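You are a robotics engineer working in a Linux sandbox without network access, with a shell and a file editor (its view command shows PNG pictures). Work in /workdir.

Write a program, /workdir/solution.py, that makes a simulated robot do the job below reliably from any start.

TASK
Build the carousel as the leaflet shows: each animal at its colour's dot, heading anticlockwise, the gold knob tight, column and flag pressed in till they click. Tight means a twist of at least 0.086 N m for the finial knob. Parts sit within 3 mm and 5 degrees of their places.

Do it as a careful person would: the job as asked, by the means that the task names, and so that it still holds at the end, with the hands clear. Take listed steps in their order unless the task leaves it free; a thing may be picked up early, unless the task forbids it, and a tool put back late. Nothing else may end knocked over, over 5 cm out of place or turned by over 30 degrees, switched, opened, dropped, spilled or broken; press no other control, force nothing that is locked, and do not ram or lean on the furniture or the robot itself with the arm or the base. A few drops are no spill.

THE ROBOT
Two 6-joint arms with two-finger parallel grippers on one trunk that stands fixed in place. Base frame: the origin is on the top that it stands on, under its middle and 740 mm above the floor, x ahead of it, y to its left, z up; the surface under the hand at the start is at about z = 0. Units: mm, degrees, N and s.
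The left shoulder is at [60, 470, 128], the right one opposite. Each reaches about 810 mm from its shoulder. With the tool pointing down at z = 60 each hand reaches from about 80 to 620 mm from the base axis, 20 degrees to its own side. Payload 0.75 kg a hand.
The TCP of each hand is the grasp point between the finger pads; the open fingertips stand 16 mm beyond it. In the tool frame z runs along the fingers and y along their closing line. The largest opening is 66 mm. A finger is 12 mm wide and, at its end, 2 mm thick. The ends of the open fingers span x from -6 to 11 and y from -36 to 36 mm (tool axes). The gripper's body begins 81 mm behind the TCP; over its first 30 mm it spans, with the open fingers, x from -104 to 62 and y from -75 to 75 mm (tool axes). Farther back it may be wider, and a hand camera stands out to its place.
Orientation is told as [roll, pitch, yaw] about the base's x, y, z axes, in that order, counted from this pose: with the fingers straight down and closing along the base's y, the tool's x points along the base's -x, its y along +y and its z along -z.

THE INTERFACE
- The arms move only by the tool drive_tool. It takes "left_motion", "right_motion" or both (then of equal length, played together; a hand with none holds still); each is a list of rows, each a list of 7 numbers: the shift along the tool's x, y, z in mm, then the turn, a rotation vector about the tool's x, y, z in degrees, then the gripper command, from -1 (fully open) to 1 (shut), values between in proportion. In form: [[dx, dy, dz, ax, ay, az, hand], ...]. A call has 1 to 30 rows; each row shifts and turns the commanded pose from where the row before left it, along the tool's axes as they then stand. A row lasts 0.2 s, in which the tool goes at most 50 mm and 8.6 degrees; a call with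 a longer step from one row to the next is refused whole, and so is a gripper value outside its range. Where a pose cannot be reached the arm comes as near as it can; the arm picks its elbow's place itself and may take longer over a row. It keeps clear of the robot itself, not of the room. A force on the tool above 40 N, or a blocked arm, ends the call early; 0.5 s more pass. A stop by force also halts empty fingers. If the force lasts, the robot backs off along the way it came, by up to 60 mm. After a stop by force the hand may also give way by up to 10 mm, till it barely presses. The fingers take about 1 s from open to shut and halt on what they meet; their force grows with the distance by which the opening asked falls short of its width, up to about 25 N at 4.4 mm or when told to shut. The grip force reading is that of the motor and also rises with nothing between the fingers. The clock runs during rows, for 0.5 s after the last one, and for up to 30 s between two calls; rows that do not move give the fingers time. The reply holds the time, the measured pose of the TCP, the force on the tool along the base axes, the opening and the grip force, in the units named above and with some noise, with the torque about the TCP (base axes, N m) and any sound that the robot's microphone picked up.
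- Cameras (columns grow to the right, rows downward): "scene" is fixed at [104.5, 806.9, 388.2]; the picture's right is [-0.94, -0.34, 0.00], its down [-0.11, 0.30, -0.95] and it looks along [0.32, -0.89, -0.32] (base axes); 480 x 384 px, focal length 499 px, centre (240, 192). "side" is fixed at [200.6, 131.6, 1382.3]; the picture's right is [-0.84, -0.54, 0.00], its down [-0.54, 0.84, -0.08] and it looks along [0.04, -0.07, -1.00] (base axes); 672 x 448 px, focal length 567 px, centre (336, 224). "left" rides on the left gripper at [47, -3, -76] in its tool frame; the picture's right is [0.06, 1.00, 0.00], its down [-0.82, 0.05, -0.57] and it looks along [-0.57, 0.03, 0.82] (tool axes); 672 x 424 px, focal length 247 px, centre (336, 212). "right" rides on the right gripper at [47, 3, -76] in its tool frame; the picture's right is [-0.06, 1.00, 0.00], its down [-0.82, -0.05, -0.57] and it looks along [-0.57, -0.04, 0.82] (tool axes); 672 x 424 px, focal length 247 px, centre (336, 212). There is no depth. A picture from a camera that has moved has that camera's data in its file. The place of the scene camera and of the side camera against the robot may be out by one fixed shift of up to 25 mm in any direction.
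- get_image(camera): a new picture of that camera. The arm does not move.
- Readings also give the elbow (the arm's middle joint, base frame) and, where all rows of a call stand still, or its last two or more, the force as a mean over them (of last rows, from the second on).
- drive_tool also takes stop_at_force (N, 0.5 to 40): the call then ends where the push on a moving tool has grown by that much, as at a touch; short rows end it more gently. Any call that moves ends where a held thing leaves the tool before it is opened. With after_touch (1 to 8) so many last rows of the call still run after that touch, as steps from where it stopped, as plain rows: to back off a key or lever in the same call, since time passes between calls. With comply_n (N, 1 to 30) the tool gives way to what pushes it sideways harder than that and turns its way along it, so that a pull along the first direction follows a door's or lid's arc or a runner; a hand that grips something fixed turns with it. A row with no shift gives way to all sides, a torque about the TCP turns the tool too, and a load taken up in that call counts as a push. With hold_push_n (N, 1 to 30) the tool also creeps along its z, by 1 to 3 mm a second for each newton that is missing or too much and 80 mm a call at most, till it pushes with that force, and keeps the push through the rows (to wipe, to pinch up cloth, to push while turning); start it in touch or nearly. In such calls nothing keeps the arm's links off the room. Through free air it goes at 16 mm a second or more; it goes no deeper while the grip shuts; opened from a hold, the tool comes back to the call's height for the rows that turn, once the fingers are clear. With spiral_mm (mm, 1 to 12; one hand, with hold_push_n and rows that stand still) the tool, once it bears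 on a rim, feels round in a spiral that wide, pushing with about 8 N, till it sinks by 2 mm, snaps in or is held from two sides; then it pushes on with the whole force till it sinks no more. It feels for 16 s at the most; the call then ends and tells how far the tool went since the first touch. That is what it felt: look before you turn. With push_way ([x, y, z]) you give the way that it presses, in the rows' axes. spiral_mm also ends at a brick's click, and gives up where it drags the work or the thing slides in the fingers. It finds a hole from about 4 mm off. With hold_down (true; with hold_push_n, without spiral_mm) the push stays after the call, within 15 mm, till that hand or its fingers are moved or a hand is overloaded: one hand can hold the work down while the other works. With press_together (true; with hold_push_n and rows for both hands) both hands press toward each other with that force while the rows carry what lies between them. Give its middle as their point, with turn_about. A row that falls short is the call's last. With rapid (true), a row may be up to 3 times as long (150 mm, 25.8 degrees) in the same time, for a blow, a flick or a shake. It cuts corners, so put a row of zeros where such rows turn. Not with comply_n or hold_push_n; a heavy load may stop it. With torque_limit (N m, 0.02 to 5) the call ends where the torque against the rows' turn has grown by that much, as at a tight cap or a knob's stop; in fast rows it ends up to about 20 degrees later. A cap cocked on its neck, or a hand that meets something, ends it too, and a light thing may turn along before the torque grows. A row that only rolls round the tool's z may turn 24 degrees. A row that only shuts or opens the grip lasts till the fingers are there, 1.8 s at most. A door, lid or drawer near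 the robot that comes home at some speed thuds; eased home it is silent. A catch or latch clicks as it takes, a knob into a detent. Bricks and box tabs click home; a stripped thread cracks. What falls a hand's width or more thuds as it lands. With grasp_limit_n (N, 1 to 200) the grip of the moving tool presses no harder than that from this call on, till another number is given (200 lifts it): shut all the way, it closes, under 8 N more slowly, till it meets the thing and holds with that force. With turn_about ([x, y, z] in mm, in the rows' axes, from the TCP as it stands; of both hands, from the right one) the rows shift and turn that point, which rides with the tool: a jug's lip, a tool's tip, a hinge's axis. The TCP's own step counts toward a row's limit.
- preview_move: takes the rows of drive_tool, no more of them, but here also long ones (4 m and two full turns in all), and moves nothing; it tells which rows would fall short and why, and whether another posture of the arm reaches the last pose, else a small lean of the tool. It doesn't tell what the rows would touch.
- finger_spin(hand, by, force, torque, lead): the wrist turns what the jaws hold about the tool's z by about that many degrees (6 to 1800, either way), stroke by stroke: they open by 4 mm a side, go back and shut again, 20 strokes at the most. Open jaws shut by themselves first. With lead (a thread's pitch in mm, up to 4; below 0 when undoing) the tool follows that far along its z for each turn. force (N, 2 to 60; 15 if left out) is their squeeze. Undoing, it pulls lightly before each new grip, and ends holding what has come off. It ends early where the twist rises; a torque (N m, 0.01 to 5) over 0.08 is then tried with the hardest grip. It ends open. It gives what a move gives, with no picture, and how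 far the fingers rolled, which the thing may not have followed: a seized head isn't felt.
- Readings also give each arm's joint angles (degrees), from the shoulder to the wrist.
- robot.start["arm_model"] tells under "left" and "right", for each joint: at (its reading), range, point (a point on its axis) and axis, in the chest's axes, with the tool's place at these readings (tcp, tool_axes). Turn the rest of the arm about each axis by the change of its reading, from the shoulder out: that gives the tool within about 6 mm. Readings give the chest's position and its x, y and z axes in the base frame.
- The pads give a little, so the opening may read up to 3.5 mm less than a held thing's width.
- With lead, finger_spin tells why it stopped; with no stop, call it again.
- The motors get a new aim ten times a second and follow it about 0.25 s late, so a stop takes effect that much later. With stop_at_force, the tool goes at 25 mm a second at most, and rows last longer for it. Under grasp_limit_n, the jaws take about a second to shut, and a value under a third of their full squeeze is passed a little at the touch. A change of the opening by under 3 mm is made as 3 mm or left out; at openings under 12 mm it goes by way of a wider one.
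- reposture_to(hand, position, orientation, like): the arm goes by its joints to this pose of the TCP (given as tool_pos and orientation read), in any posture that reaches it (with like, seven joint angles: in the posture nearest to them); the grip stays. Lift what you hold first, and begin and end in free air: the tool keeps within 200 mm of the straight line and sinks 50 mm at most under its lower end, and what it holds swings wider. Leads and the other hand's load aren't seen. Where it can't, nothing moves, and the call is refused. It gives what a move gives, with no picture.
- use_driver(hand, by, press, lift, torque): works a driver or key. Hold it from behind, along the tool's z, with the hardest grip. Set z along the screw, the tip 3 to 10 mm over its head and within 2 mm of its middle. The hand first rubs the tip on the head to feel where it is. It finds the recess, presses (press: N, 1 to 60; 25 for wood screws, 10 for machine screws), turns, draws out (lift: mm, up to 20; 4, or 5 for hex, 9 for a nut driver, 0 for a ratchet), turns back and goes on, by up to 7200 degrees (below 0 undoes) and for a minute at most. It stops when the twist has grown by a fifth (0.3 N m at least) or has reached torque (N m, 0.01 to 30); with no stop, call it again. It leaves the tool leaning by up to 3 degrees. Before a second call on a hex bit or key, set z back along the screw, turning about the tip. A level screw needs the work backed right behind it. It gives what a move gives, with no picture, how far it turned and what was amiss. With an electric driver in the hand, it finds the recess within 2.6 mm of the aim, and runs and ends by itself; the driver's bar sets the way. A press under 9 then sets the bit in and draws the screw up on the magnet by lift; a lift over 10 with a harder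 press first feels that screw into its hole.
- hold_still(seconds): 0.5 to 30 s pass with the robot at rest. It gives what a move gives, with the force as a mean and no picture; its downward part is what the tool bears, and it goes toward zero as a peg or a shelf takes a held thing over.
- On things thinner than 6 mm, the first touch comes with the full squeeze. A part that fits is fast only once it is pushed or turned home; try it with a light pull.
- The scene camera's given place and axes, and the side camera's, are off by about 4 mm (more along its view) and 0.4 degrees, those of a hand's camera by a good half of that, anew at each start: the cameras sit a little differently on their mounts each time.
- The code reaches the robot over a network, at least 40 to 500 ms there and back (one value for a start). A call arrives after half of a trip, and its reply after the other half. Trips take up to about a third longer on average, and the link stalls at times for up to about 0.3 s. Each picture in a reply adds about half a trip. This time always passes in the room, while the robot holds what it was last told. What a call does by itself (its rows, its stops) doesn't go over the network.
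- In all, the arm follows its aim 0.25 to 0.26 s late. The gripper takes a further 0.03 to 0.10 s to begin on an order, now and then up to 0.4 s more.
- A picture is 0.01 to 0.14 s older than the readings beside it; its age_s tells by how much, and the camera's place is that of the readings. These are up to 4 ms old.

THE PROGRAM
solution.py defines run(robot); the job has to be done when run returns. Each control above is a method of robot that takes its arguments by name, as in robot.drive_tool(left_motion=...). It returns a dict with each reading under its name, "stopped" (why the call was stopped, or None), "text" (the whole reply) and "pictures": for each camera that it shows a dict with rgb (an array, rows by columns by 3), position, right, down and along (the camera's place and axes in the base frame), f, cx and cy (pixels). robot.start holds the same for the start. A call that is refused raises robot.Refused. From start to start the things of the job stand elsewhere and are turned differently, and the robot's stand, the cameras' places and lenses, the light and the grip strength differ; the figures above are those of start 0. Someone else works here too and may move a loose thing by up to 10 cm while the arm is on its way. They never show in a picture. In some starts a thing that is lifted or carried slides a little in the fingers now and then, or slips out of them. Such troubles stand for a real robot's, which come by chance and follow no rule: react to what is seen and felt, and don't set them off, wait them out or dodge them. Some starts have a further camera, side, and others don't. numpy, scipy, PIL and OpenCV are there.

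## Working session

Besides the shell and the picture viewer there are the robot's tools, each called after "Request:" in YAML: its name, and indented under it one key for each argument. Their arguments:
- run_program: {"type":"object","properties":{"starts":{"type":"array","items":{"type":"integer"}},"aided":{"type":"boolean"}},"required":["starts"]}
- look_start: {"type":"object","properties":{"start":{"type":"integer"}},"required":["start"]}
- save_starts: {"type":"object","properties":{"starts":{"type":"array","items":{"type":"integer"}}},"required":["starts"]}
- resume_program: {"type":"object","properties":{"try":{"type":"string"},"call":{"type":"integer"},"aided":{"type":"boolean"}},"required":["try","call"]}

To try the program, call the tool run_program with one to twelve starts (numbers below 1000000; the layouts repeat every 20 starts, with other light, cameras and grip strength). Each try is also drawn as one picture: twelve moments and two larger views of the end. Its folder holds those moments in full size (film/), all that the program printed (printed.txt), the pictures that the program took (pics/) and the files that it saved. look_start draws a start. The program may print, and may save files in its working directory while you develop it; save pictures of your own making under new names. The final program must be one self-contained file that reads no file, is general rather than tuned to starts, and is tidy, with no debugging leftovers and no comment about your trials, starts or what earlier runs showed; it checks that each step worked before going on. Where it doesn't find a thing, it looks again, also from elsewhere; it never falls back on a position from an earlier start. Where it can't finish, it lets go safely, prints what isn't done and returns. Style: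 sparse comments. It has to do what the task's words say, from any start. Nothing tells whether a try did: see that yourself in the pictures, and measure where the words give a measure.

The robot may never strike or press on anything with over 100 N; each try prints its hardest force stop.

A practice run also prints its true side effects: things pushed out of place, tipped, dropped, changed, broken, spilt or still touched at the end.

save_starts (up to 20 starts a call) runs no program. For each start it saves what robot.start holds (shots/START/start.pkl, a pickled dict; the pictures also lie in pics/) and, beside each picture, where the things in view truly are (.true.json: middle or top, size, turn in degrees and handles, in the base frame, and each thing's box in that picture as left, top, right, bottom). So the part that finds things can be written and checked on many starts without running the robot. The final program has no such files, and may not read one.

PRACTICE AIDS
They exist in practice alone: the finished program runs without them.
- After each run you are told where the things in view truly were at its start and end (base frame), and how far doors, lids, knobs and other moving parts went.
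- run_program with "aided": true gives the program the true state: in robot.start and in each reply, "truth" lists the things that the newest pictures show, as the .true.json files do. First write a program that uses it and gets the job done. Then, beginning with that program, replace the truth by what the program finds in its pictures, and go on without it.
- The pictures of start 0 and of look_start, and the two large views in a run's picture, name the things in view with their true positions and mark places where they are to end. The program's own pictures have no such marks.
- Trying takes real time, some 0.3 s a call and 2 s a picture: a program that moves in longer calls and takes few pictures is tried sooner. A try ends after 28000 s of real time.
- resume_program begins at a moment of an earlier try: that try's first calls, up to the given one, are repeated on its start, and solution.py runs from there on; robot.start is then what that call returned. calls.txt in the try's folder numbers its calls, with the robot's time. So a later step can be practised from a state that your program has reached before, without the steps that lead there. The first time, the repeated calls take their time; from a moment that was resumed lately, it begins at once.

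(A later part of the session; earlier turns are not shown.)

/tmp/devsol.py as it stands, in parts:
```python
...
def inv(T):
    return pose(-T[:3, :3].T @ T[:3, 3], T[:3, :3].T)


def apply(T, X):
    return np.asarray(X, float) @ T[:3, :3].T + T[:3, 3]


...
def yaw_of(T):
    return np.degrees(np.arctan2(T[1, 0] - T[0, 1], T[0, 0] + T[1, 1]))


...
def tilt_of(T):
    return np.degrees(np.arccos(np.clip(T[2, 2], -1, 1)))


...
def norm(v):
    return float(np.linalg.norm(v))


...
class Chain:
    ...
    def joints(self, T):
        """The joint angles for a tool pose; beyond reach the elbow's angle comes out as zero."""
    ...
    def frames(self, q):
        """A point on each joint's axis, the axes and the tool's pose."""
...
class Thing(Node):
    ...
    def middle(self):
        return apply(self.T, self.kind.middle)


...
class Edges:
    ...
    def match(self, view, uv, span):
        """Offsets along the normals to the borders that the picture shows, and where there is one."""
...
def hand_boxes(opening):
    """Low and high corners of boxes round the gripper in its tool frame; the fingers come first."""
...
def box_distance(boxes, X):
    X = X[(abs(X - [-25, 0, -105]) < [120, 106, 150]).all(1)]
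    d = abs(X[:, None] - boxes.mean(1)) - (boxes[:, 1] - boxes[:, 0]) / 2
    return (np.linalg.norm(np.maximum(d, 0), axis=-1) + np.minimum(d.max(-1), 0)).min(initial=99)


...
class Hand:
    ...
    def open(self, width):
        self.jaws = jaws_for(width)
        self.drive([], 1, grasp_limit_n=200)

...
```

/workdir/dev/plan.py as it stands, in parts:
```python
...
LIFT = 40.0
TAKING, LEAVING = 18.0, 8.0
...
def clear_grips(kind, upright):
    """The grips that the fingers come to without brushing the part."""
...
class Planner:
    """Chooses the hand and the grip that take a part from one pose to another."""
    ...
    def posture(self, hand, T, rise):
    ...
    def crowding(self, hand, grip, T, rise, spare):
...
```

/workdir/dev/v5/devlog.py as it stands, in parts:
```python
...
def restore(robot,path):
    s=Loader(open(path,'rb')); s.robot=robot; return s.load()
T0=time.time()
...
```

```bash
cd /workdir/dev; cat sight.py; cat devlog.py; cat fc.py
```

```text
from motion import *


# ---------------------------------------------------------------- looking

STANDING = spread([2.5, 2.5, 0.3], [0.3, 0.3, 2.5])
LYING = spread([2.5, 2.5, 1.5], 3)
MOVED = spread([40, 40, 2.0], [0.3, 0.3, 20])
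FALLEN = spread([40, 40, 6.0], [8, 8, 20])
GRIPPED = spread([2.0, 0.5, 2.0], [1.2, 4.0, 1.2])
SEATED = spread([0.3, 0.3, 1.0], [0.7, 0.7, 0.8])
END_ON = spread([1.2, 0, 1.2], [0, 5.0, 0])
PEG_TURNS = np.arange(-45, 45, 0.5)


def in_sight(view, X, bodies, spare=0.0):
    eye = view.node.T[:3, 3]
    depth = cast(bodies, eye, unit(X - eye).reshape(-1, 3))[0].reshape(X.shape[:-1])
    return view.shows(view.project(X)) & (depth > np.linalg.norm(X - eye, axis=-1) - spare)


def miscount(view, T, bodies):
    """By how many stripes a pole at T has to be shifted along itself for its first and last stripe to be right."""
    front = 5.2 * unit(apply(inv(T), view.node.T[:3, 3]) * [1, 1, 0])
    X = apply(T, STRIPES[:, None] * UP + front)
    shade, shown = sample(view.soft, view.project(X)[None])[0], in_sight(view, X, bodies)
    redness = shade[:, 0] - shade[:, 1]
    red, white = shown & (redness > max(0.45, 0.6 * np.median(redness[2:5]))), shown & (redness < 0.28)
    return int(red[6] or white[1]) - int(red[0] or white[5])


def fitted(rig, view, thing, guess, doubt):
    others = rig.screens(thing)
    fit = Fit(view, thing.pieces, guess, doubt, others, rig.rng)
    fit.slip = miscount(view, fit.T, others + [(thing.pieces, fit.T)]) if thing.kind is POLE and fit.quality else 0
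    fit.quality *= not fit.slip
    return fit


def agreement(rig, view, thing, T):
    """The share of a thing's borders that the view shows just where they would be at T."""
    edges = Edges(view, thing.pieces, T, rig.screens(thing))
    if len(edges) < 12:
        return 0.0
    offset, found = edges.match(view, view.project(apply(T, edges.X)), 3)
    return found @ np.exp(-0.5 * offset ** 2) / (len(edges) + 8)


def see(rig, view, thing, carriers=(), witnesses=(), least=0.45):
    """Fits a thing near where it is believed to be and takes that in; None if too little of it would show.

    Where the fit is at odds with the belief, the thing or its carriers have moved, if the witnesses' views agree.
    A hand's own camera sees a held animal end on, and can't tell how it has swung between the fingers.
    """
    belief, camera, loose = rig.belief, view.node, (thing, *carriers)
    known, doubt = belief.doubt(thing, camera), belief.doubt(thing, camera, loose)
    fit = fitted(rig, view, thing, thing.T, known)
    holder = next((hand for hand in rig.hands if hand.held is thing), None)
    for slack, enough, margin in ((1, 0.8, 0.05), (8, 0.55, 0.2))[:2 if holder else 1]:
        if fit.quality < enough:
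            wide = fitted(rig, view, thing, thing.T, known + slack * (doubt - known))
            fit = wide if wide.merit > fit.merit + margin else fit
    if fit.count < 25:
        return None
    for twin in () if thing.built else thing.kind.twins:
        turned = fitted(rig, view, thing, fit.T @ twin, doubt)
        if turned.merit > max(fit.merit + 0.15, 0.55):
            thing.local, fit = thing.local @ twin, turned
    if fit.quality < least:
        return False
    if holder and holder.camera is camera and thing.kind in ANIMALS.values():
        lever = belief.slope(thing, camera)[:, thing.cols] @ thing.lever
        fit.blur(lever @ END_ON @ lever.T)
    away = between(thing.T, fit.seen)
    shock = away @ np.linalg.solve(np.eye(6) + fit.info @ known, fit.info @ away)
    fit.shock = shock  # dbg
    if shock > 40:
        gain = sum(agreement(rig, v, thing, fit.T) - agreement(rig, v, thing, thing.T) for v in witnesses or [view])
        fit.gain = gain  # dbg
        if gain < 0.06:
            return True
        for node in loose:
            belief.loosen(node, node.play)
    belief.update(thing, camera, fit.seen, fit.info)
    return True


def see_slid(rig, view, part):
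    """Looks for a held part that has slid or swung in the fingers."""
    held = part.local
    for slide in (0, -12, 12):
        part.local = held @ pose(UP * slide)
        rig.belief.loosen(part, 6 * part.play, 0)
        if see(rig, view, part, least=0.65):
            return True
    part.local = held
    return False


def spot(rig, view, thing, regions, play, least=0.45, decoys=()):
    """Searches regions (rests, centre, reach) for a thing and takes in the best match, if that is good enough."""
    belief, camera, kind = rig.belief, view.node, thing.kind
    eye, before = camera.T[:3, 3], (thing.T, thing.play, thing.parent)
    thing.found = False
    view.cover(rig.screens(thing))
    others = [other.middle for other in rig.things if other.found] + list(decoys)

    def trial(T):
        thing.put(T, play)
        ray, pinned = unit(thing.middle - eye), np.zeros((6, 6))
        pinned[:3, :3], pinned[5, 5] = (np.eye(3) - np.outer(ray, ray)) / 3 ** 2, np.radians(0.5 * kind.step) ** -2
        fit = fitted(rig, view, thing, T, np.linalg.inv(np.linalg.inv(belief.doubt(thing, camera)) + pinned))
        taken = any(norm(apply(fit.T, kind.middle) - middle) < 18 for middle in others)
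        return fit.merit * (not taken) * (fit.count >= 20), T, fit

    def restriped(T, slip):
        shift, ray = T[:3, 2] * slip * (STRIPES[1] - STRIPES[0]), apply(T, kind.middle) - eye
        return pose(shift - ray * shift[2] / ray[2]) @ T

    trials = [trial(T) for region in regions for T in scan(view, thing.pieces, *region, 6)]
    trials += [trial(restriped(T, fit.slip)) for _, T, fit in trials if fit.slip]
    if trials:
        trials += [trial(max(trials, key=lambda t: t[0])[1] @ twin) for twin in kind.twins]
        merit, T, fit = max(trials, key=lambda t: t[0])
        if merit > least:
            thing.put(T, play)
            belief.update(thing, camera, fit.seen, fit.info)
            return True
    thing.put(*before)
    thing.found = False
    return False


def orient(rig, view, plinth):
    """Turns the plinth's estimate by the quarter turns that the dots' colours call for."""
    spots = apply(plinth.T, [[[*polar(76, 90 * k + side), DECK] for side in (0, -20, 20)] for k in range(4)])
    shown = in_sight(view, spots, rig.screens(plinth)).all(1)
    shades = sample(view.soft, view.project(spots))
    steps, due = shades[:, 0] - shades[:, 1:].mean(1), SHADES[list(DOTS)] - SHADES[WOOD]
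    rig.votes += [np.linalg.norm(steps - np.roll(due, k, 0), axis=1) @ shown for k in range(4)]
    turns = int(rig.votes.argmin())
    plinth.local, rig.votes = plinth.local @ pose(R=rz(90 * turns)), np.roll(rig.votes, -turns)


def peg_marks(view, T):
    """For each turn of the peg from T, how well the yellow under the column's flange fits what it would leave bare."""
    ticks = np.arange(-15, 15, 0.4)
    disc = np.array([(x, y, PEG) for x in ticks for y in ticks if np.hypot(x, y) < 15])
    shifts = np.array(list(itertools.product(np.arange(-1.5, 1.6, 0.5), repeat=2)))
    shade = sample(np.log(view.rgb + 12), view.project(apply(T, disc)) + shifts[:, None])
    eye, bare = apply(inv(T), view.node.T[:3, 3]), []
    for turn in PEG_TURNS:
        near, far = slab(eye @ rz(turn), (disc - eye) @ rz(turn), SQUARE_PEG.lo, SQUARE_PEG.hi + UP)
        bare.append(near.max(1) > np.minimum(far.min(1), 1))
    bare, yellow = [unit(a - a.mean(1, keepdims=True)) for a in (np.array(bare, float), shade[..., 1] - shade[..., 2])]
    return (bare @ yellow.T).max(1)


def aim(hand, target, heading, down, far, high=14, roll=0):
    """The tool pose from which the camera sees the target that many degrees off its axis, away from the fingers."""
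    along = (leaning([0, 0, 0], heading, 0) @ hand.mount)[:3, 2]
    sight = np.r_[polar(np.cos(np.radians(down)), heading), -np.sin(np.radians(down))]
    T = leaning([0, 0, 0], heading, np.degrees(np.arcsin(-along[2])) - down + high)
    T = pose(R=rot(sight * np.radians(roll))) @ T
    return pose(target - far * sight - (T @ hand.camera.local)[:3, 3]) @ T


def foresee(view, thing, others, origin):
    """The information that a view should give on a thing's pose about an origin; the room is a poor backdrop."""
    edges = Edges(view, thing.pieces, thing.T, others, gap=7)
    X, eye = apply(thing.T, edges.X), view.node.T[:3, 3]
    clear = edges.backed | on_table(eye + (X - eye) * eye[2] / np.maximum(eye[2] - X[:, 2:], 1))
    J = view.slopes(X, edges.n, origin)
    return J.T @ (J * np.where(clear, 2, 0.6)[:, None]) * edge_weight(2 * len(X)) * (len(X) > 14)


def bearing(hand, point):
    d = point - hand.chain.shoulder
    return np.degrees(np.arctan2(d[1], d[0]))


def park(hand):
    T = leaning([215, 330 * hand.side, 270], -40 * hand.side, 10)
    if apart(hand.T, T, 30, 15) > 1 and not hand.travel(T, None if hand.held else WIDEST):
        raise Trouble(f'the {hand.name} arm finds no way out')


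def reach(hand, T, opening=None):
    """Goes to T with the other arm out of the way, if need be by way of its own parking place."""
    park(hand.rig.other(hand))
    if not hand.travel(T, opening):
        park(hand)
        if not hand.travel(T, opening):
            raise Trouble(f'the {hand.name} arm finds no way')


def overlook(hand, point, turn, down, far, high=14):
    """Takes the camera to about that view of a point, or to the nearest that it can."""
    space, tries = Space(hand), 0
    for swing, lower, farther in sorted(itertools.product((0, -15, 15, -30, 30), (0, -10, 10, -20), (0, 30, 60, 100)),
                                        key=lambda way: abs(way[0]) / 15 + abs(way[1]) / 10 + way[2] / 30):
        T = aim(hand, point, bearing(hand, point) + hand.side * turn + swing, down + lower, far + farther, high)
        if tries < 3 and hand.room(T) > 3 and space.gap(T, WIDEST) > 15:
            tries += 1
            if hand.travel(T, WIDEST, 15):
                return True
    return False
from task import *
import pickle,time
np.set_printoptions(suppress=True,linewidth=170,precision=2)
LOG=[]; CALLS=[]; OUT=open('out.txt','w',buffering=1)
def say(*a): print(*a,file=OUT)
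KINDS=[PLINTH,COLUMN,POLE,CANOPY,KNOB,FLAG,*ANIMALS.values()]
class Saver(pickle.Pickler):
    def persistent_id(s,o):
        if o is s.robot: return 'robot'
        if isinstance(o,Kind): return 'k%d'%KINDS.index(o)
        if isinstance(o,Grip): return ('g',o.T,o.width,o.cost,o.final)
        if isinstance(o,(Cone,Plate)):
            for i,k in enumerate(KINDS):
                for j,p in enumerate(k.pieces+k.holder):
                    if p is o: return ('p',i,j)
        if isinstance(o,View): return ('v',o.f,o.centre,o.corner)
        if isinstance(o,type) and o.__name__ in globals() and o.__module__==Rig.__module__: return ('c',o.__name__)
class Loader(pickle.Unpickler):
    def persistent_load(s,i):
        if isinstance(i,str): return s.robot if i=='robot' else KINDS[int(i[1:])]
        if i[0]=='c': return globals()[i[1]]
        if i[0]=='g': return Grip(*i[1:])
        if i[0]=='p': return (KINDS[i[1]].pieces+KINDS[i[1]].holder)[i[2]]
        v=View.__new__(View); v.f,v.centre,v.corner=i[1:]; return v
def checkpoint(rig,tag):
    say('== checkpoint',rig.n,tag,'t=%.0f'%rig.time,'real %.0f'%(time.time()-T0))
    with open('cp%d.pkl'%rig.n,'wb') as f: s=Saver(f); s.robot=rig.robot; s.dump(rig)
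def restore(robot,path):
    s=Loader(open(path,'rb')); s.robot=robot; return s.load()
T0=time.time()
import builtins; builtins.say,builtins.checkpoint=say,checkpoint
def finish():
    pickle.dump(LOG,open('log.pkl','wb')); pickle.dump(CALLS,open('calls.pkl','wb'))
_call=Rig.call
def call(self,control,**k):
    r=_call(self,control,**k)
    self.n=getattr(self,'n',0)+1
    if 'time' in r: self.time=r['time']; self.last={a:b for a,b in r.items() if a!='pictures'}
    if 'truth' in r: self.truth=r['truth']
    ex=[l for l in r['text'].split('\n') if not l.startswith(('left_','right_','chest','time','left joints','right joints','taken','stops so far'))]
    if ex: say('   #%d'%self.n,ex)
    if control=='get_image': LOG.append(dict(n=self.n,tag=getattr(self,'tag',''),rep=dict(r,pictures={a:dict(b,rgb=None) for a,b in r['pictures'].items()}),last=getattr(self,'last',None),fits=[]))
    return r
Rig.call=call
_drive=Hand.drive
def drive(self,*a,**k):
    r=_drive(self,*a,**k); l=self.rig.last
    CALLS.append((self.rig.n,self.name,self.chain.joints(self.command),self.q,self.force,np.array(l[self.name+'_wrist_torque']),r)); return r
Hand.drive=drive
_fit=Fit.__init__
def fit_init(self,*a,**k):
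    _fit(self,*a,**k); Fit.last=self; Fit.all.append(self)
Fit.__init__=fit_init; Fit.all=[]
_view=Rig.view
def view_(self,hand):
    v=_view(self,hand); v.log=LOG[-1]; return v
Rig.view=view_
def state(rig,view): view.log.update(cam=view.node.T,tools={x.name:(x.T,x.opening) for x in rig.hands},things={t.name+(str(i) if t.name=='pole' else ''):t.T for i,t in enumerate(rig.things) if t.found})
_see=see
def see(rig,view,thing,*a,**k):
    T0=thing.T; Fit.all=[]; r=_see(rig,view,thing,*a,**k); f=([x for x in Fit.all if hasattr(x,'shock')] or Fit.all or [Fit.last])[0]; d=between(T0,thing.T); Fit.all=[]
    if r is False or r and (thing.kind is PLINTH or not thing.built or f.shock>20): say('     see #%d'%view.log['n'],[h.name for h in rig.hands if h.camera is view.node][0][0],thing.name,r,f.count,round(f.quality,2),d[:3],np.degrees(d[3:]),'chi %.0f'%getattr(f,'shock',-1),'gain %.2f'%f.gain if hasattr(f,'gain') else '')
    if hasattr(f,'good'): view.log['fits'].append((thing.name,view.project(apply(thing.T if r else f.T,f.edges.X)),f.good))
    state(rig,view)
    return r
_spot=spot
def spot(rig,view,thing,*a,**k):
    Fit.all=[]; t0=time.time(); r=_spot(rig,view,thing,*a,**k)
    say('     spot #%d'%LOG[-1]['n'],thing.name,r,thing.middle,'yaw %.0f tilt %.0f'%(yaw_of(thing.T),tilt_of(thing.T)),[(f.count,round(float(f.quality),2)) for f in Fit.all],'%.1fs'%(time.time()-t0))
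    if Fit.all:
        f=max(Fit.all,key=lambda f:f.quality*f.count/(f.count+8))
        if hasattr(f,'good'): view.log['fits'].append((thing.name,view.project(apply(thing.T if r else f.T,f.edges.X)),f.good))
    Fit.all=[]; state(rig,view); return r
_orient=orient
def orient(rig,view,p):
    _orient(rig,view,p); say('     votes',rig.votes,round(yaw_of(p.T),1))
LAY={0: [298, 32, 169], 1: [322, 47, -22], 2: [363, 27, -28], 3: [346, 40, 75], 4: [290, 69, 105], 5: [253, 78, -15], 6: [294, 52, 73], 7: [315, 77, -168], 8: [353, 15, 86], 9: [340, 36, 36], 10: [248, -52, -15], 11: [200, 91, -99], 12: [318, 13, 178], 13: [319, -36, -175], 14: [349, 41, 152], 15: [271, 34, 20], 16: [322, 4, -164], 17: [352, -12, 29], 18: [323, 30, -17], 19: [275, 33, -79]}
def layout_of(robot):
    p=[t for t in robot.start['truth'] if 'plinth' in t['name']][0]['centre']
    return min(LAY,key=lambda n:np.hypot(LAY[n][0]-p[0],LAY[n][1]-p[1]))

def truth(rig,name):
    for t in getattr(rig,'truth',[]):
        if name in t['name']: say('   TRUE',name,t['centre'],'yaw',t['yaw'],'tilt',t['tilt'])
_route=Space.route
def route(self,start,goal,opening,margin):
    r=_route(self,start,goal,opening,margin); h=self.hand
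    if r is not None:
        G=[self.gap(h.tool.model(h.chain.tool(a+(b-a)*s))[0],opening) for a,b in zip(r,r[1:]) for s in np.linspace(0,1,40)]
        if min(G)<min(G[0],G[-1],margin)-4: say('   TIGHT ROUTE',h.name,len(r),'%.1f ends %.1f %.1f'%(min(G),G[0],G[-1]))
    return r
Space.route=route
"fc.py kinds n [seed] : how often the planner has a way for a fallen part"
import sys,time; sys.path.insert(0,'/workdir/dev')
import pc; from pc import *
def case(kind,i):
    rng=np.random.default_rng(i); layout=i%20; rig=setup(layout); parts=in_order(rig)
    idx={'column':[0],'animal':[1,2,3,4],'pole':[5,6,7,8],'knob':[10],'flag':[11]}[kind]; k=idx[rng.integers(len(idx))]; part=parts[k]
    for p in parts[:k]: p.put(rig.plinth.T@p.seats[0],SEATED,rig.plinth); p.built=True; p.pieces=p.kind.pieces
    part.home=part.T; part.pieces=part.kind.pieces; a,b=part.T[:2,3],(rig.plinth.T@part.seats[0])[:2,3]; c=rig.plinth.T[:2,3]
    others=cKDTree(np.vstack([apply(p.T,p.kind.cloud) for p in parts if p is not part])[:,:2])
    while True:
        ways=part.kind.lying(); xy=a+(b-a)*rng.uniform()+rng.normal(size=2)*40; deck=norm(xy-c)<70 and k<9
        T=pose([*xy,DECK if deck else 2])@ways[rng.integers(len(ways))]; X=apply(T,part.kind.cloud)
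        if 90<xy[0] and X[:,0].max()<rig.back+20 and (deck or np.linalg.norm(X[:,:2]-c,axis=1).min()>91) and others.query(X[:,:2])[0].min()>3: break
    part.put(T,LYING); seats=[rig.plinth.T@s for s in part.seats]
    if not part.period or part.kind is COLUMN: seats=[seats[0]@pose(R=rz(y)) for y in range(0,360,15)]
    return rig,part,seats,deck
if __name__=='__main__':
  for kind in sys.argv[1].split(','):
    ok=0; n=int(sys.argv[2]); bad=[]; steps=[]; t0=time.time()
    for i in range(n):
        rig,part,seats,deck=case(kind,i); T0=part.T
        try:
            for j in range(5):
                h,g,goal,fin=Planner(rig,part).next_move(part.T,seats)
                if fin and norm((goal-seats[0])[:2,3])<5: ok+=1; steps.append(j+1); break
                part.put(goal,LYING)
            else: bad.append('%d:loop'%i)
        except Trouble:
            P=Planner(rig,part); ways=clear_grips(part.kind,False)
            reach_=any(P.posture(h,T0@g.T,LIFT)<np.inf for h in rig.hands for g in ways)
            take_=any(P.posture(h,T0@g.T,LIFT)+P.crowding(h,g,T0@g.T,LIFT,TAKING)<np.inf for h in rig.hands for g in ways)
            bad.append('%d:%s%s(r%.0f)'%(i,'place' if take_ else 'crowd' if reach_ else 'reach','D'*bool(deck),norm(apply(T0,part.kind.middle)[:2]-rig.plinth.T[:2,3])))
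    print(kind,'%d/%d'%(ok,n),'steps',np.bincount(steps),'%.1fs each'%((time.time()-t0)/n),' '.join(bad),flush=True)
```

```bash
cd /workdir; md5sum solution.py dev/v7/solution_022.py
```

```text
27b87e1421a725feda3621f779892530  solution.py
27b87e1421a725feda3621f779892530  dev/v7/solution_022.py
```

Request:
run_program:
  starts: [221,229]
  aided: false

```text
start 221: the program ran to its end; ended at 1180 s after 858 calls; force stops 0; side effects: none; picture: runs/024_start221/film.png
truly, at the start (base frame, mm): carousel plinth middle [322.0, 47.0, 20.0], turned -22.0 degrees; wooden elephant middle [242.0, 361.0, 37.0], turned -90.0 degrees; wooden tiger middle [242.0, 255.0, 37.0], turned -90.0 degrees; wooden turtle middle [307.0, 362.0, 33.0], turned -90.0 degrees; wooden tapir middle [307.0, 251.0, 36.0], turned -90.0 degrees; striped pole middle [392.0, 394.0, 63.0], turned 180.0 degrees; striped pole middle [392.0, 338.0, 63.0], turned 180.0 degrees; striped pole middle [392.0, 282.0, 63.0], turned 180.0 degrees; striped pole middle [392.0, 226.0, 63.0], turned 180.0 degrees; carousel canopy middle [347.0, -281.0, 24.0], turned -177.0 degrees; centre column middle [244.0, -167.0, 82.0], turned -97.0 degrees; finial knob middle [216.0, -245.0, 16.0], turned 173.0 degrees; pennant flag middle [216.0, -329.0, 28.0], turned -97.0 degrees; carousel parts tray middle [316.0, -257.0, 10.0], turned -97.0 degrees; carousel parts tray middle [322.0, 310.0, 13.0], turned -90.0 degrees; carousel leaflet middle [588.0, 42.0, 133.0], turned -93.0 degrees
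truly, at the end (base frame, mm): carousel plinth middle [314.0, 46.0, 20.0], turned -23.0 degrees; wooden elephant middle [297.0, -7.0, 55.0], turned -23.0 degrees; wooden tiger middle [365.0, 24.0, 55.0], turned 67.0 degrees; wooden turtle middle [334.0, 97.0, 51.0], turned 157.0 degrees; wooden tapir middle [262.0, 63.0, 54.0], turned -113.0 degrees; striped pole middle [287.0, 115.0, 81.0], turned 139.0 degrees; striped pole middle [245.0, 18.0, 81.0], turned 140.0 degrees; striped pole middle [384.0, 73.0, 81.0], turned 152.0 degrees; striped pole middle [342.0, -24.0, 81.0], turned 175.0 degrees; carousel canopy middle [315.0, 45.0, 145.0], turned -114.0 degrees; centre column middle [314.0, 46.0, 100.0], turned -115.0 degrees; finial knob middle [314.0, 46.0, 177.0], turned 60.0 degrees; pennant flag middle [313.0, 55.0, 206.0], turned 97.0 degrees; carousel parts tray middle [322.0, 310.0, 13.0], turned -90.0 degrees; carousel parts tray middle [315.0, -257.0, 10.0], turned -97.0 degrees
trouble: the canopy is not where it was
the carousel is built

start 229: the program ran to its end; ended at 1579 s after 839 calls; force stops 0; side effects: none; picture: runs/024_start229/film.png
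truly, at the start (base frame, mm): carousel plinth middle [340.0, 36.0, 20.0], turned 36.0 degrees; wooden elephant middle [242.0, 361.0, 37.0], turned -90.0 degrees; wooden tiger middle [242.0, 255.0, 37.0], turned -90.0 degrees; wooden turtle middle [307.0, 362.0, 33.0], turned -90.0 degrees; wooden tapir middle [307.0, 251.0, 36.0], turned -90.0 degrees; striped pole middle [392.0, 394.0, 63.0], turned 180.0 degrees; striped pole middle [392.0, 338.0, 63.0], turned 180.0 degrees; striped pole middle [392.0, 282.0, 63.0], turned 180.0 degrees; striped pole middle [392.0, 226.0, 63.0], turned 180.0 degrees; carousel canopy middle [345.0, -275.0, 24.0], turned -171.0 degrees; centre column middle [230.0, -173.0, 82.0], turned -91.0 degrees; finial knob middle [211.0, -253.0, 16.0], turned 179.0 degrees; pennant flag middle [220.0, -337.0, 28.0], turned -91.0 degrees; carousel parts tray middle [322.0, 310.0, 13.0], turned -90.0 degrees; carousel leaflet middle [593.0, -16.0, 133.0], turned -91.0 degrees; carousel parts tray middle [311.0, -254.0, 10.0], turned -91.0 degrees
truly, at the end (base frame, mm): carousel plinth middle [337.0, 38.0, 20.0], turned 37.0 degrees; wooden elephant middle [373.0, -3.0, 55.0], turned 37.0 degrees; wooden tiger middle [381.0, 72.0, 55.0], turned 127.0 degrees; wooden turtle middle [302.0, 80.0, 51.0], turned -143.0 degrees; wooden tapir middle [295.0, 2.0, 54.0], turned -53.0 degrees; striped pole middle [347.0, 113.0, 81.0], turned 143.0 degrees; striped pole middle [262.0, 48.0, 81.0], turned 125.0 degrees; striped pole middle [411.0, 28.0, 81.0], turned 128.0 degrees; striped pole middle [326.0, -36.0, 81.0], turned -171.0 degrees; carousel canopy middle [336.0, 38.0, 145.0], turned -144.0 degrees; centre column middle [337.0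, 38.0, 100.0], turned -51.0 degrees; finial knob middle [337.0, 38.0, 177.0], turned 52.0 degrees; pennant flag middle [336.0, 47.0, 206.0], turned 97.0 degrees; carousel parts tray middle [322.0, 310.0, 13.0], turned -90.0 degrees; carousel parts tray middle [311.0, -254.0, 10.0], turned -91.0 degrees
the carousel is built
```

```bash
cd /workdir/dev
cat > why.py <<'E'
"why.py : for the parts of run 023 that had no plan, what limits the grips"
import sys,re,os,collections; os.chdir('/tmp'); sys.path.insert(0,'/workdir/dev')
from devlog import *
def cases(run='023'):
    for s in range(300,310):
        d='/workdir/runs/%s_start%d/'%(run,s); L=open(d+'out.txt').read().splitlines()
        for i,l in enumerate(L):
            if l.startswith('RESULT') and 'False' in l and 'neither' in L[i-1]:
                n=int(L[i+1].split()[2]); rig=restore(None,d+'cp%d.pkl'%n); name=l.split()[1]
                rec=[x for x in L[:i] if x.startswith('RECOVERED')][-1]; at=np.array(re.search(r'\[(.*)\]',rec).group(1).split(),float)
                part=min([p for p in rig.parts if p.name==name],key=lambda p:norm(p.middle-at))
                for p in rig.parts: p.pieces=list(p.pieces)
                yield s,rig,part
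def parts_of(space,T,opening):
    boxes,into,chain=hand_boxes(opening),inv(T),space.hand.chain; rig=space.hand.rig
    corners=apply(T,boxes[:,space.CORNERS,range(3)].reshape(-1,3)); joints=chain.frames(chain.joints(T))[0]
    links=np.vstack([np.linspace(joints[2],joints[3],10),np.linspace(joints[1],joints[2],8)[5:]])
    g={'floor':corners[:,2].min()-rig.floor+6,'back':(rig.back+.55*corners[:,2]-corners[:,0]).min()*.85,'links':space.tree.query(links,distance_upper_bound=90)[0].min()-45}
    for t in rig.things:
        if t.found and t is not space.part:
            X=apply(into@t.T,t.kind.cloud); g[t.name]=min(g.get(t.name,99),box_distance(boxes,X))
    return g
if __name__=='__main__':
  for s,rig,part in cases():
    P=Planner(rig,part); T0=part.T; ways=clear_grips(part.kind,bool(tilt_of(T0)<45)); C=collections.Counter(); best=[]
    for h in rig.hands:
        P.spaces[h].part=part
        for g in ways:
            T=T0@g.T
            if P.posture(h,T,LIFT)==np.inf: C['reach']+=1; continue
            if P.crowding(h,g,T,LIFT,TAKING)<np.inf: C['OK']+=1; continue
            G=parts_of(P.spaces[h],T,g.width+TAKING); k=min(G,key=G.get); C[k if G[k]<=1 else 'way']+=1; best.append((round(G[k],1),k,h.name[0],round(180-tilt_of(T))))
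    print(s,part.name,part.middle.round(),'yaw %.0f tilt %.0f'%(yaw_of(T0),tilt_of(T0)),'low %.1f'%apply(T0,part.kind.hull)[:,2].min(),'back %.0f'%rig.back,dict(C),sorted(best)[::-1][:3])
E
export OMP_NUM_THREADS=1 OPENBLAS_NUM_THREADS=1; timeout 500 python3 why.py 2>&1 | sed 's/np.float64//g' | tail -40
```

```text
300 turtle [364. 245.  32.] yaw -67 tilt 0 low 3.4 back 459 {'pole': 39, 'reach': 41} [((-0.8), 'pole', 'l', 20), ((-0.8), 'pole', 'l', 15), ((-0.8), 'pole', 'l', 15)]
300 tapir [334. 273.  17.] yaw 15 tilt 93 low 5.3 back 459 {'pole': 9, 'turtle': 1, 'reach': 30} [((-6.4), 'turtle', 'l', 25), ((-7.1), 'pole', 'l', 25), ((-7.4), 'pole', 'l', 37)]
300 tiger [131. 486.  35.] yaw 94 tilt 7 low -0.6 back 459 {'reach': 80} []
301 column [ 283. -180.   17.] yaw -115 tilt 95 low -1.2 back 452 {'reach': 27, 'canopy': 3, 'plinth': 2} [((-1.3), 'canopy', 'r', 25), ((-1.4), 'canopy', 'r', 5), ((-1.4), 'canopy', 'r', 5)]
302 tiger [469. -23.  38.] yaw -68 tilt 67 low 8.7 back 470 {'reach': 48} []
302 pole [395.  73.  65.] yaw -14 tilt 2 low 6.2 back 470 {'way': 104, 'reach': 163, 'pole': 20, 'tiger': 1} [((9.0), 'pole', 'r', 37), ((9.0), 'pole', 'r', 37), ((9.0), 'pole', 'r', 22)]
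303 knob [ 256. -353.   13.] yaw -25 tilt 167 low -0.7 back 459 {'reach': 49, 'floor': 4, 'flag': 6, 'OK': 1} [((-0.2), 'flag', 'r', 40), ((-2.8), 'flag', 'r', 37), ((-3.7), 'flag', 'r', 44)]
304 elephant [335. 352.  10.] yaw -9 tilt 90 low 3.1 back 447 {'pole': 10, 'reach': 30} [((-3.7), 'pole', 'l', 20), ((-5.0), 'pole', 'l', 40), ((-7.0), 'pole', 'l', 40)]
304 turtle [364. 177.   7.] yaw -92 tilt 90 low -0.3 back 447 {'plinth': 7, 'tapir': 1, 'reach': 24} [((-5.0), 'plinth', 'l', 40), ((-5.3), 'plinth', 'l', 0), ((-5.3), 'plinth', 'l', 0)]
304 pole [419. 112.   4.] yaw 120 tilt 91 low -1.0 back 447 {'reach': 110, 'back': 6, 'floor': 4} [((0.7), 'floor', 'l', 39), ((0.7), 'floor', 'l', 39), ((0.4), 'floor', 'l', 39)]
304 pole [480. 242.   4.] yaw -84 tilt 86 low -4.7 back 447 {'reach': 90, 'back': 30} [((-47.7), 'back', 'l', 16), ((-47.9), 'back', 'l', 16), ((-50.0), 'back', 'l', 16)]
305 column [ 242. -203.   19.] yaw 73 tilt 89 low 2.3 back 444 {'reach': 29, 'canopy': 3} [((-0.7), 'canopy', 'r', 2), ((-1.6), 'canopy', 'r', 19), ((-1.6), 'canopy', 'r', 19)]
306 elephant [448. 119.   7.] yaw 16 tilt 91 low -0.5 back 457 {'back': 6, 'reach': 34} [((-20.1), 'back', 'l', 21), ((-20.1), 'back', 'l', 21), ((-20.7), 'back', 'l', 36)]
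306 turtle [321. 284.  16.] yaw 64 tilt 86 low 3.9 back 457 {'pole': 5, 'back': 1, 'reach': 26} [((-2.8), 'pole', 'l', 21), ((-4.2), 'pole', 'l', 21), ((-13.6), 'pole', 'l', 14)]
306 pole [393. 103.   4.] yaw 94 tilt 91 low -1.6 back 457 {'reach': 90, 'plinth': 28, 'floor': 2} [((0.8), 'floor', 'l', 39), ((0.8), 'floor', 'l', 39), ((-3.2), 'plinth', 'l', 3)]
308 tapir [375. 168.  16.] yaw -167 tilt 81 low 3.1 back 461 {'pole': 9, 'turtle': 1, 'reach': 30} [((-6.8), 'pole', 'l', 26), ((-6.8), 'pole', 'l', 26), ((-6.8), 'pole', 'l', 10)]
308 turtle [323. 312.  18.] yaw 173 tilt 76 low 4.3 back 461 {'reach': 24, 'pole': 2, 'OK': 4, 'tiger': 2} [((-0.2), 'pole', 'l', 6), ((-0.2), 'pole', 'l', 6), ((-12.3), 'tiger', 'l', 54)]
308 pole [403. 250.  64.] yaw -13 tilt 1 low 4.6 back 461 {'way': 97, 'reach': 168, 'back': 3, 'pole': 20} [((8.9), 'pole', 'l', 51), ((8.9), 'pole', 'l', 51), ((8.9), 'pole', 'l', 51)]
308 pole [403. 250.  64.] yaw -13 tilt 1 low 4.6 back 461 {'way': 97, 'reach': 168, 'back': 3, 'pole': 20} [((8.9), 'pole', 'l', 51), ((8.9), 'pole', 'l', 51), ((8.9), 'pole', 'l', 51)]
309 knob [387. 119.  39.] yaw 135 tilt 103 low 24.5 back 452 {'reach': 37, 'canopy': 7, 'floor': 10, 'links': 2, 'pole': 3, 'column': 1} [((-10.8), 'canopy', 'l', 38), ((-13.4), 'pole', 'l', 38), ((-14.4), 'canopy', 'l', 13)]
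```

```bash
cd /workdir/dev; sed -n '/^class Fit/,$p' world.py
```

```text
class Fit:
    """A body's pose in one view, found from a guess and its covariance."""
    FLOOR = spread(0.12, 0.08)

    def __init__(self, view, pieces, guess, doubt, others, rng):
        self.T, self.quality = guess, 0.0
        edges = Edges(view, pieces, self.T, others)
        self.count = len(edges)
        if self.count < 12:
            return
        prior = np.linalg.inv(doubt)
        self.grope(view, edges, doubt, rng)
        for i, span in enumerate((6, 5, 4, 3, 2.5, 2, 2)):
            if i in (2, 5) and apart(drawn, self.T, 0.5, 1) > 1 or i == 0:
                edges, drawn = Edges(view, pieces, self.T, others), self.T
            self.count = len(edges)
            if self.count < 12:
                return
            W = apply(self.T, edges.X)
            offset, found = edges.match(view, view.project(W), span)
            J, d = view.slopes(W, edges.n, self.T[:3, 3]), np.zeros(6)
            for scale in (span / 2, span / 4, span / 4):
                w = found / (1 + ((offset - J @ d) / scale) ** 2) ** 2 * edge_weight(self.count)
                info, pull = J.T @ (w[:, None] * J), J.T @ (w * offset)
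                d = np.linalg.solve(info + prior, pull + prior @ between(self.T, guess))
            origin, self.T = self.T, nudge(self.T, d)
        self.edges, self.good = edges, found & (abs(offset - J @ d) < 0.9)
        self.quality = self.good.mean()
        self.seen = nudge(origin, np.linalg.solve(info + 0.01 * prior, pull + 0.01 * prior @ d))
        self.info = info
        self.blur(self.FLOOR)

    def blur(self, cov):
        self.info = np.linalg.solve(np.eye(6) + self.info @ cov, self.info)

    @property
    def merit(self):
        return self.quality * self.count / (self.count + 8)

    def grope(self, view, edges, doubt, rng):
        """Tries random poses within the doubt, ever closer round the best so far."""
        k = edges.few(90)
        root, guess = np.linalg.cholesky(doubt), self.T
        arm = edges.X[k] @ guess[:3, :3].T
        blur = np.sqrt(np.mean((view.slopes(arm + guess[:3, 3], edges.n[k], guess[:3, 3]) @ root) ** 2) * 6)
        best, scale = np.zeros(6), 1.3
        while blur * scale > 1.5:
            z = best + scale * np.r_[np.zeros((1, 6)), rng.normal(size=(int(min(2500, 150 * blur * scale)), 6))]
            d = z @ root.T
            X = guess[:3, 3] + d[:, None, :3] + arm @ Rotation.from_rotvec(d[:, 3:]).as_matrix().transpose(0, 2, 1)
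            uv = view.project(X)
            score = (edges.strength(view, uv, k, np.clip(0.4 * blur * scale, 2, 3.5)) * view.shows(uv)).mean(1)
            best, scale = z[np.argmax(score - 0.003 * (z * z).sum(1))], scale * 0.45
        self.T = nudge(guess, root @ best)


def scan(view, pieces, rests, centre, reach, keep):
    """The likeliest poses within reach of a centre, for the given ways to rest."""
    hits, count = [], int(np.ceil(reach / 60))
    tile = 2 * reach / count
    shifts = np.array([(x, y, 0) for x, y in itertools.product(np.arange(-tile / 2, tile / 2, 3.5), repeat=2)])
    for ij in itertools.product(np.arange(count) - (count - 1) / 2, repeat=2):
        middle = centre + tile * np.r_[ij, 0]
        near = shifts[on_table(middle + shifts) & view.shows(view.project(middle + shifts), -40)]
        for rest in rests if len(near) else []:
            T = pose(middle) @ rest
            edges = Edges(view, pieces, T, [], side=2, gap=5, border=-120)
            if len(edges) < 10:
                continue
            k = edges.few(50)
            uv = view.project(apply(T, edges.X[k]) + near[:, None])
            free = view.free(uv)
            score = (edges.strength(view, uv, k, 2.5) * free).sum(1) / (0.5 * free.sum(1) + 0.5 * len(k) + 6)
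            for _ in range(2):
                hits.append((score.max(), pose(near[score.argmax()]) @ T))
                score[np.linalg.norm(near - near[score.argmax()], axis=1) < 25] = -1
    best = []
    for _, T in sorted(hits, key=lambda hit: -hit[0])[:200]:
        if len(best) < keep and all(apart(T, B, 12, 20) > 1 for B in best):
            best.append(T)
    return best


def on_table(X):
    return (X[..., 0] > 60) & (X[..., 0] < 500) & (abs(X[..., 1]) < 620)
```

```bash
cd /workdir; python3 - <<'E'
import re
for s in range(300,310):
    L=open('runs/023_start%d/out.txt'%s).read().splitlines(); name=None
    for l in L:
        if l.startswith('RECOVER '): name=l.split()[1]; seq=[]
        elif name and l.startswith('RECOVERED'):
            print(s,name,re.sub(r'\.\d+','',re.sub(r'\s+',' ',l.split(' ',2)[2])),'|',' '.join(seq[-7:]), '(%d)'%len(seq)); name=None
        elif name:
            m=re.match(r'\s+see #\d+ \w (\w+) (\w+) (\d+) ([\d.]+)',l)
            if m and m.group(1)==name and name!='pole': seq.append('%s%s/%s'%(m.group(2)[0],m.group(4).lstrip('0'),m.group(3)))
            m=re.match(r'\s+spot #\d+ (\w+) (\w+) .*?tilt \d+ \[(.*)\]',l)
            if m and m.group(1)==name:
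                f=[(float(q)*int(c)/(int(c)+8),q,c) for c,q in re.findall(r'\((\d+), ([\d.]+)\)',m.group(3))]
                seq.append('S%s%s/%s'%(m.group(2)[0],max(f)[1].lstrip('0'),max(f)[2]) if f else 'S-')
E
```

```text
300 turtle True [363 244 32] yaw -67 tilt 0 t=157 | ST.86/122 T.94/125 (2)
300 tapir True [334 272 17 ] yaw 15 tilt 93 t=267 | ST.9/91 T.9/102 T.74/139 (3)
300 tiger True [265 436 35] yaw -3 tilt 9 t=770 | ST.62/77 F.07/107 SF.28/36 SF.25/44 SF.27/102 ST.72/155 T.66/161 (38)
300 tiger True [246 423 37] yaw -3 tilt 18 t=997 | F.11/121 SF.48/91 ST.7/57 F.13/117 SF.24/133 ST.69/167 T.47/169 (18)
300 tiger True [131 486 34] yaw 94 tilt 7 t=1334 | SF.52/92 SF.34/121 SF.4/15 ST.83/106 F.0/149 SF.29/92 ST.7/60 (26)
300 elephant True [261 363 37 ] yaw -92 tilt 11 t=1491 | ST.92/101 T.86/113 T.84/91 T.96/89 T.86/109 T.87/77 (6)
300 pole True [434 100 2] yaw 7 tilt 89 t=1682 | ST.83/81 (1)
300 pole True [367 162 11] yaw 114 tilt 99 t=1848 | ST.83/72 (1)
301 column True [ 280 -180 19] yaw -122 tilt 90 t=148 | ST.67/92 T.49/119 T.77/65 T.61/80 T.71/76 (5)
301 column True [ 283 -179 16] yaw -115 tilt 95 t=187 | ST.54/84 T.49/124 (2)
302 tiger True [449 238 34] yaw -90 tilt 16 t=340 | ST.68/50 F.09/115 SF.41/95 ST.58/84 F.07/133 ST.7/165 T.71/156 (23)
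302 tiger True [378 177 42] yaw 180 tilt 3 t=475 | F.13/141 SF.46/13 SF.42/101 ST.8/154 F.05/97 ST.72/58 T.54/160 (11)
302 tiger True [468 -22 38] yaw -68 tilt 67 t=689 | F.11/103 SF.39/28 SF.4/90 ST.71/122 F.05/119 ST.56/71 T.71/181 (26)
302 elephant True [273 345 36] yaw -149 tilt 0 t=753 | ST.87/77 T.71/100 (2)
302 turtle True [382 234 32] yaw -148 tilt 0 t=920 | ST.93/122 T.75/118 T.86/145 T.57/123 T.89/141 T.78/55 (6)
302 tapir True [325 126 34] yaw -113 tilt 0 t=1090 | ST.77/48 F.24/67 ST.96/104 T.9/105 T.96/73 T.91/81 (6)
302 pole True [420 182 8] yaw -113 tilt 91 t=1211 | ST.87/79 (1)
302 pole True [395 72 65] yaw -14 tilt 2 t=1672 | SF.37/93 SF.38/76 SF.39/71 SF.8/15 SF.41/64 ST.86/49 ST.72/61 (51)
303 canopy True [ 372 -241 27] yaw 14 tilt 2 t=250 | ST.91/456 T.93/495 T.83/206 (3)
303 knob True [ 256 -352 13] yaw -25 tilt 167 t=469 | F.11/63 SF.52/75 SF.66/38 SF.43/30 SF.86/35 ST.72/32 T.79/39 (9)
304 tapir True [397 202 7] yaw -42 tilt 88 t=139 | ST.97/101 T.87/130 (2)
304 tapir True [126 175 16] yaw 94 tilt 8 t=612 | SF.69/133 SF.63/111 SF.73/83 ST.51/109 F.03/100 ST.63/27 T.8/129 (27)
304 tapir True [179 157 26] yaw -56 tilt 3 t=821 | ST.96/81 T.51/103 (2)
304 elephant True [335 352 10] yaw -9 tilt 90 t=998 | ST.94/70 T.86/107 T.93/84 T.86/63 (4)
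304 turtle True [363 176 6] yaw -92 tilt 90 t=1132 | ST.88/125 T.87/143 T.92/114 T.96/112 T.96/57 (5)
304 tiger True [215 291 17] yaw -96 tilt 93 t=1205 | ST.74/127 T.81/130 (2)
304 pole True [418 112 4] yaw 120 tilt 91 t=1506 | ST.63/68 (1)
304 pole True [480 242 3] yaw -84 tilt 86 t=1622 | ST.85/66 (1)
305 column True [ 241 -203 19] yaw 73 tilt 89 t=136 | ST.8/70 T.63/129 T.7/113 (3)
306 elephant True [447 118 6] yaw 16 tilt 91 t=133 | ST.83/69 T.82/110 (2)
306 tapir True [315 241 25] yaw 127 tilt 1 t=320 | ST.55/112 F.35/88 SF.39/143 ST.62/97 F.19/133 ST.5/98 T.66/89 (17)
306 tapir True [293 180 18] yaw 1 tilt 3 t=605 | SF.44/140 ST.8/144 F.18/103 ST.56/68 F.1/97 ST.59/59 T.66/154 (12)
306 tapir True [133 110 28] yaw -87 tilt 18 t=665 | SF.44/117 ST.66/148 F.04/112 ST.64/25 T.69/147 (5)
306 tiger True [154 269 6] yaw -174 tilt 88 t=772 | ST.64/88 T.75/135 T.72/123 (3)
306 tiger True [154 269 6 ] yaw -173 tilt 88 t=825 | ST.81/118 T.69/133 (2)
306 turtle True [321 283 16 ] yaw 64 tilt 86 t=1163 | ST.93/129 T.89/140 (2)
306 pole True [392 106 3] yaw -83 tilt 89 t=1307 | ST.79/71 (1)
306 pole True [393 103 4 ] yaw 94 tilt 91 t=1358 | ST.63/83 (1)
307 canopy True [ 344 -146 31] yaw 69 tilt 5 t=384 | ST.89/479 T.92/508 (2)
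307 knob True [ 263 -112 18] yaw 109 tilt 86 t=560 | SF.74/62 ST.84/67 F.28/61 ST.93/60 F.3/67 ST.84/75 T.76/50 (12)
307 flag True [ 306 -200 11] yaw -114 tilt 99 t=976 | ST.72/67 T.88/81 (2)
308 tapir True [374 167 15] yaw -167 tilt 81 t=144 | ST.77/71 T.75/109 (2)
308 elephant True [323 132 12] yaw 52 tilt 99 t=220 | ST.81/69 T.61/100 T.81/32 (3)
308 turtle True [323 311 18] yaw 173 tilt 76 t=544 | ST.91/129 T.86/155 (2)
308 tiger True [272 204 16] yaw -142 tilt 77 t=622 | ST.84/129 T.94/124 (2)
308 tiger True [ 79 -23 4] yaw -111 tilt 91 t=942 | ST.69/110 F.31/105 ST.73/138 F.01/103 SF.48/21 ST.6/119 T.69/134 (14)
308 pole True [ 299 -102 4] yaw 147 tilt 90 t=1311 | ST.87/38 (1)
308 pole True [403 249 63] yaw -13 tilt 1 t=1363 | ST.75/68 (1)
309 column True [221 -63 7] yaw 99 tilt 97 t=133 | ST.68/34 F.33/135 SF.49/140 ST.73/77 T.53/137 F.28/76 (6)
309 column True [216 -47 14] yaw -122 tilt 90 t=408 | ST.68/74 T.58/117 (2)
309 canopy True [ 390 -210 31] yaw -2 tilt 4 t=615 | ST.88/478 T.93/508 T.91/126 (3)
309 knob True [386 119 39] yaw 135 tilt 103 t=1060 | SF.03/38 ST.66/44 SF.18/62 SF.45/20 SF.38/53 ST.64/39 T.51/45 (51)
```

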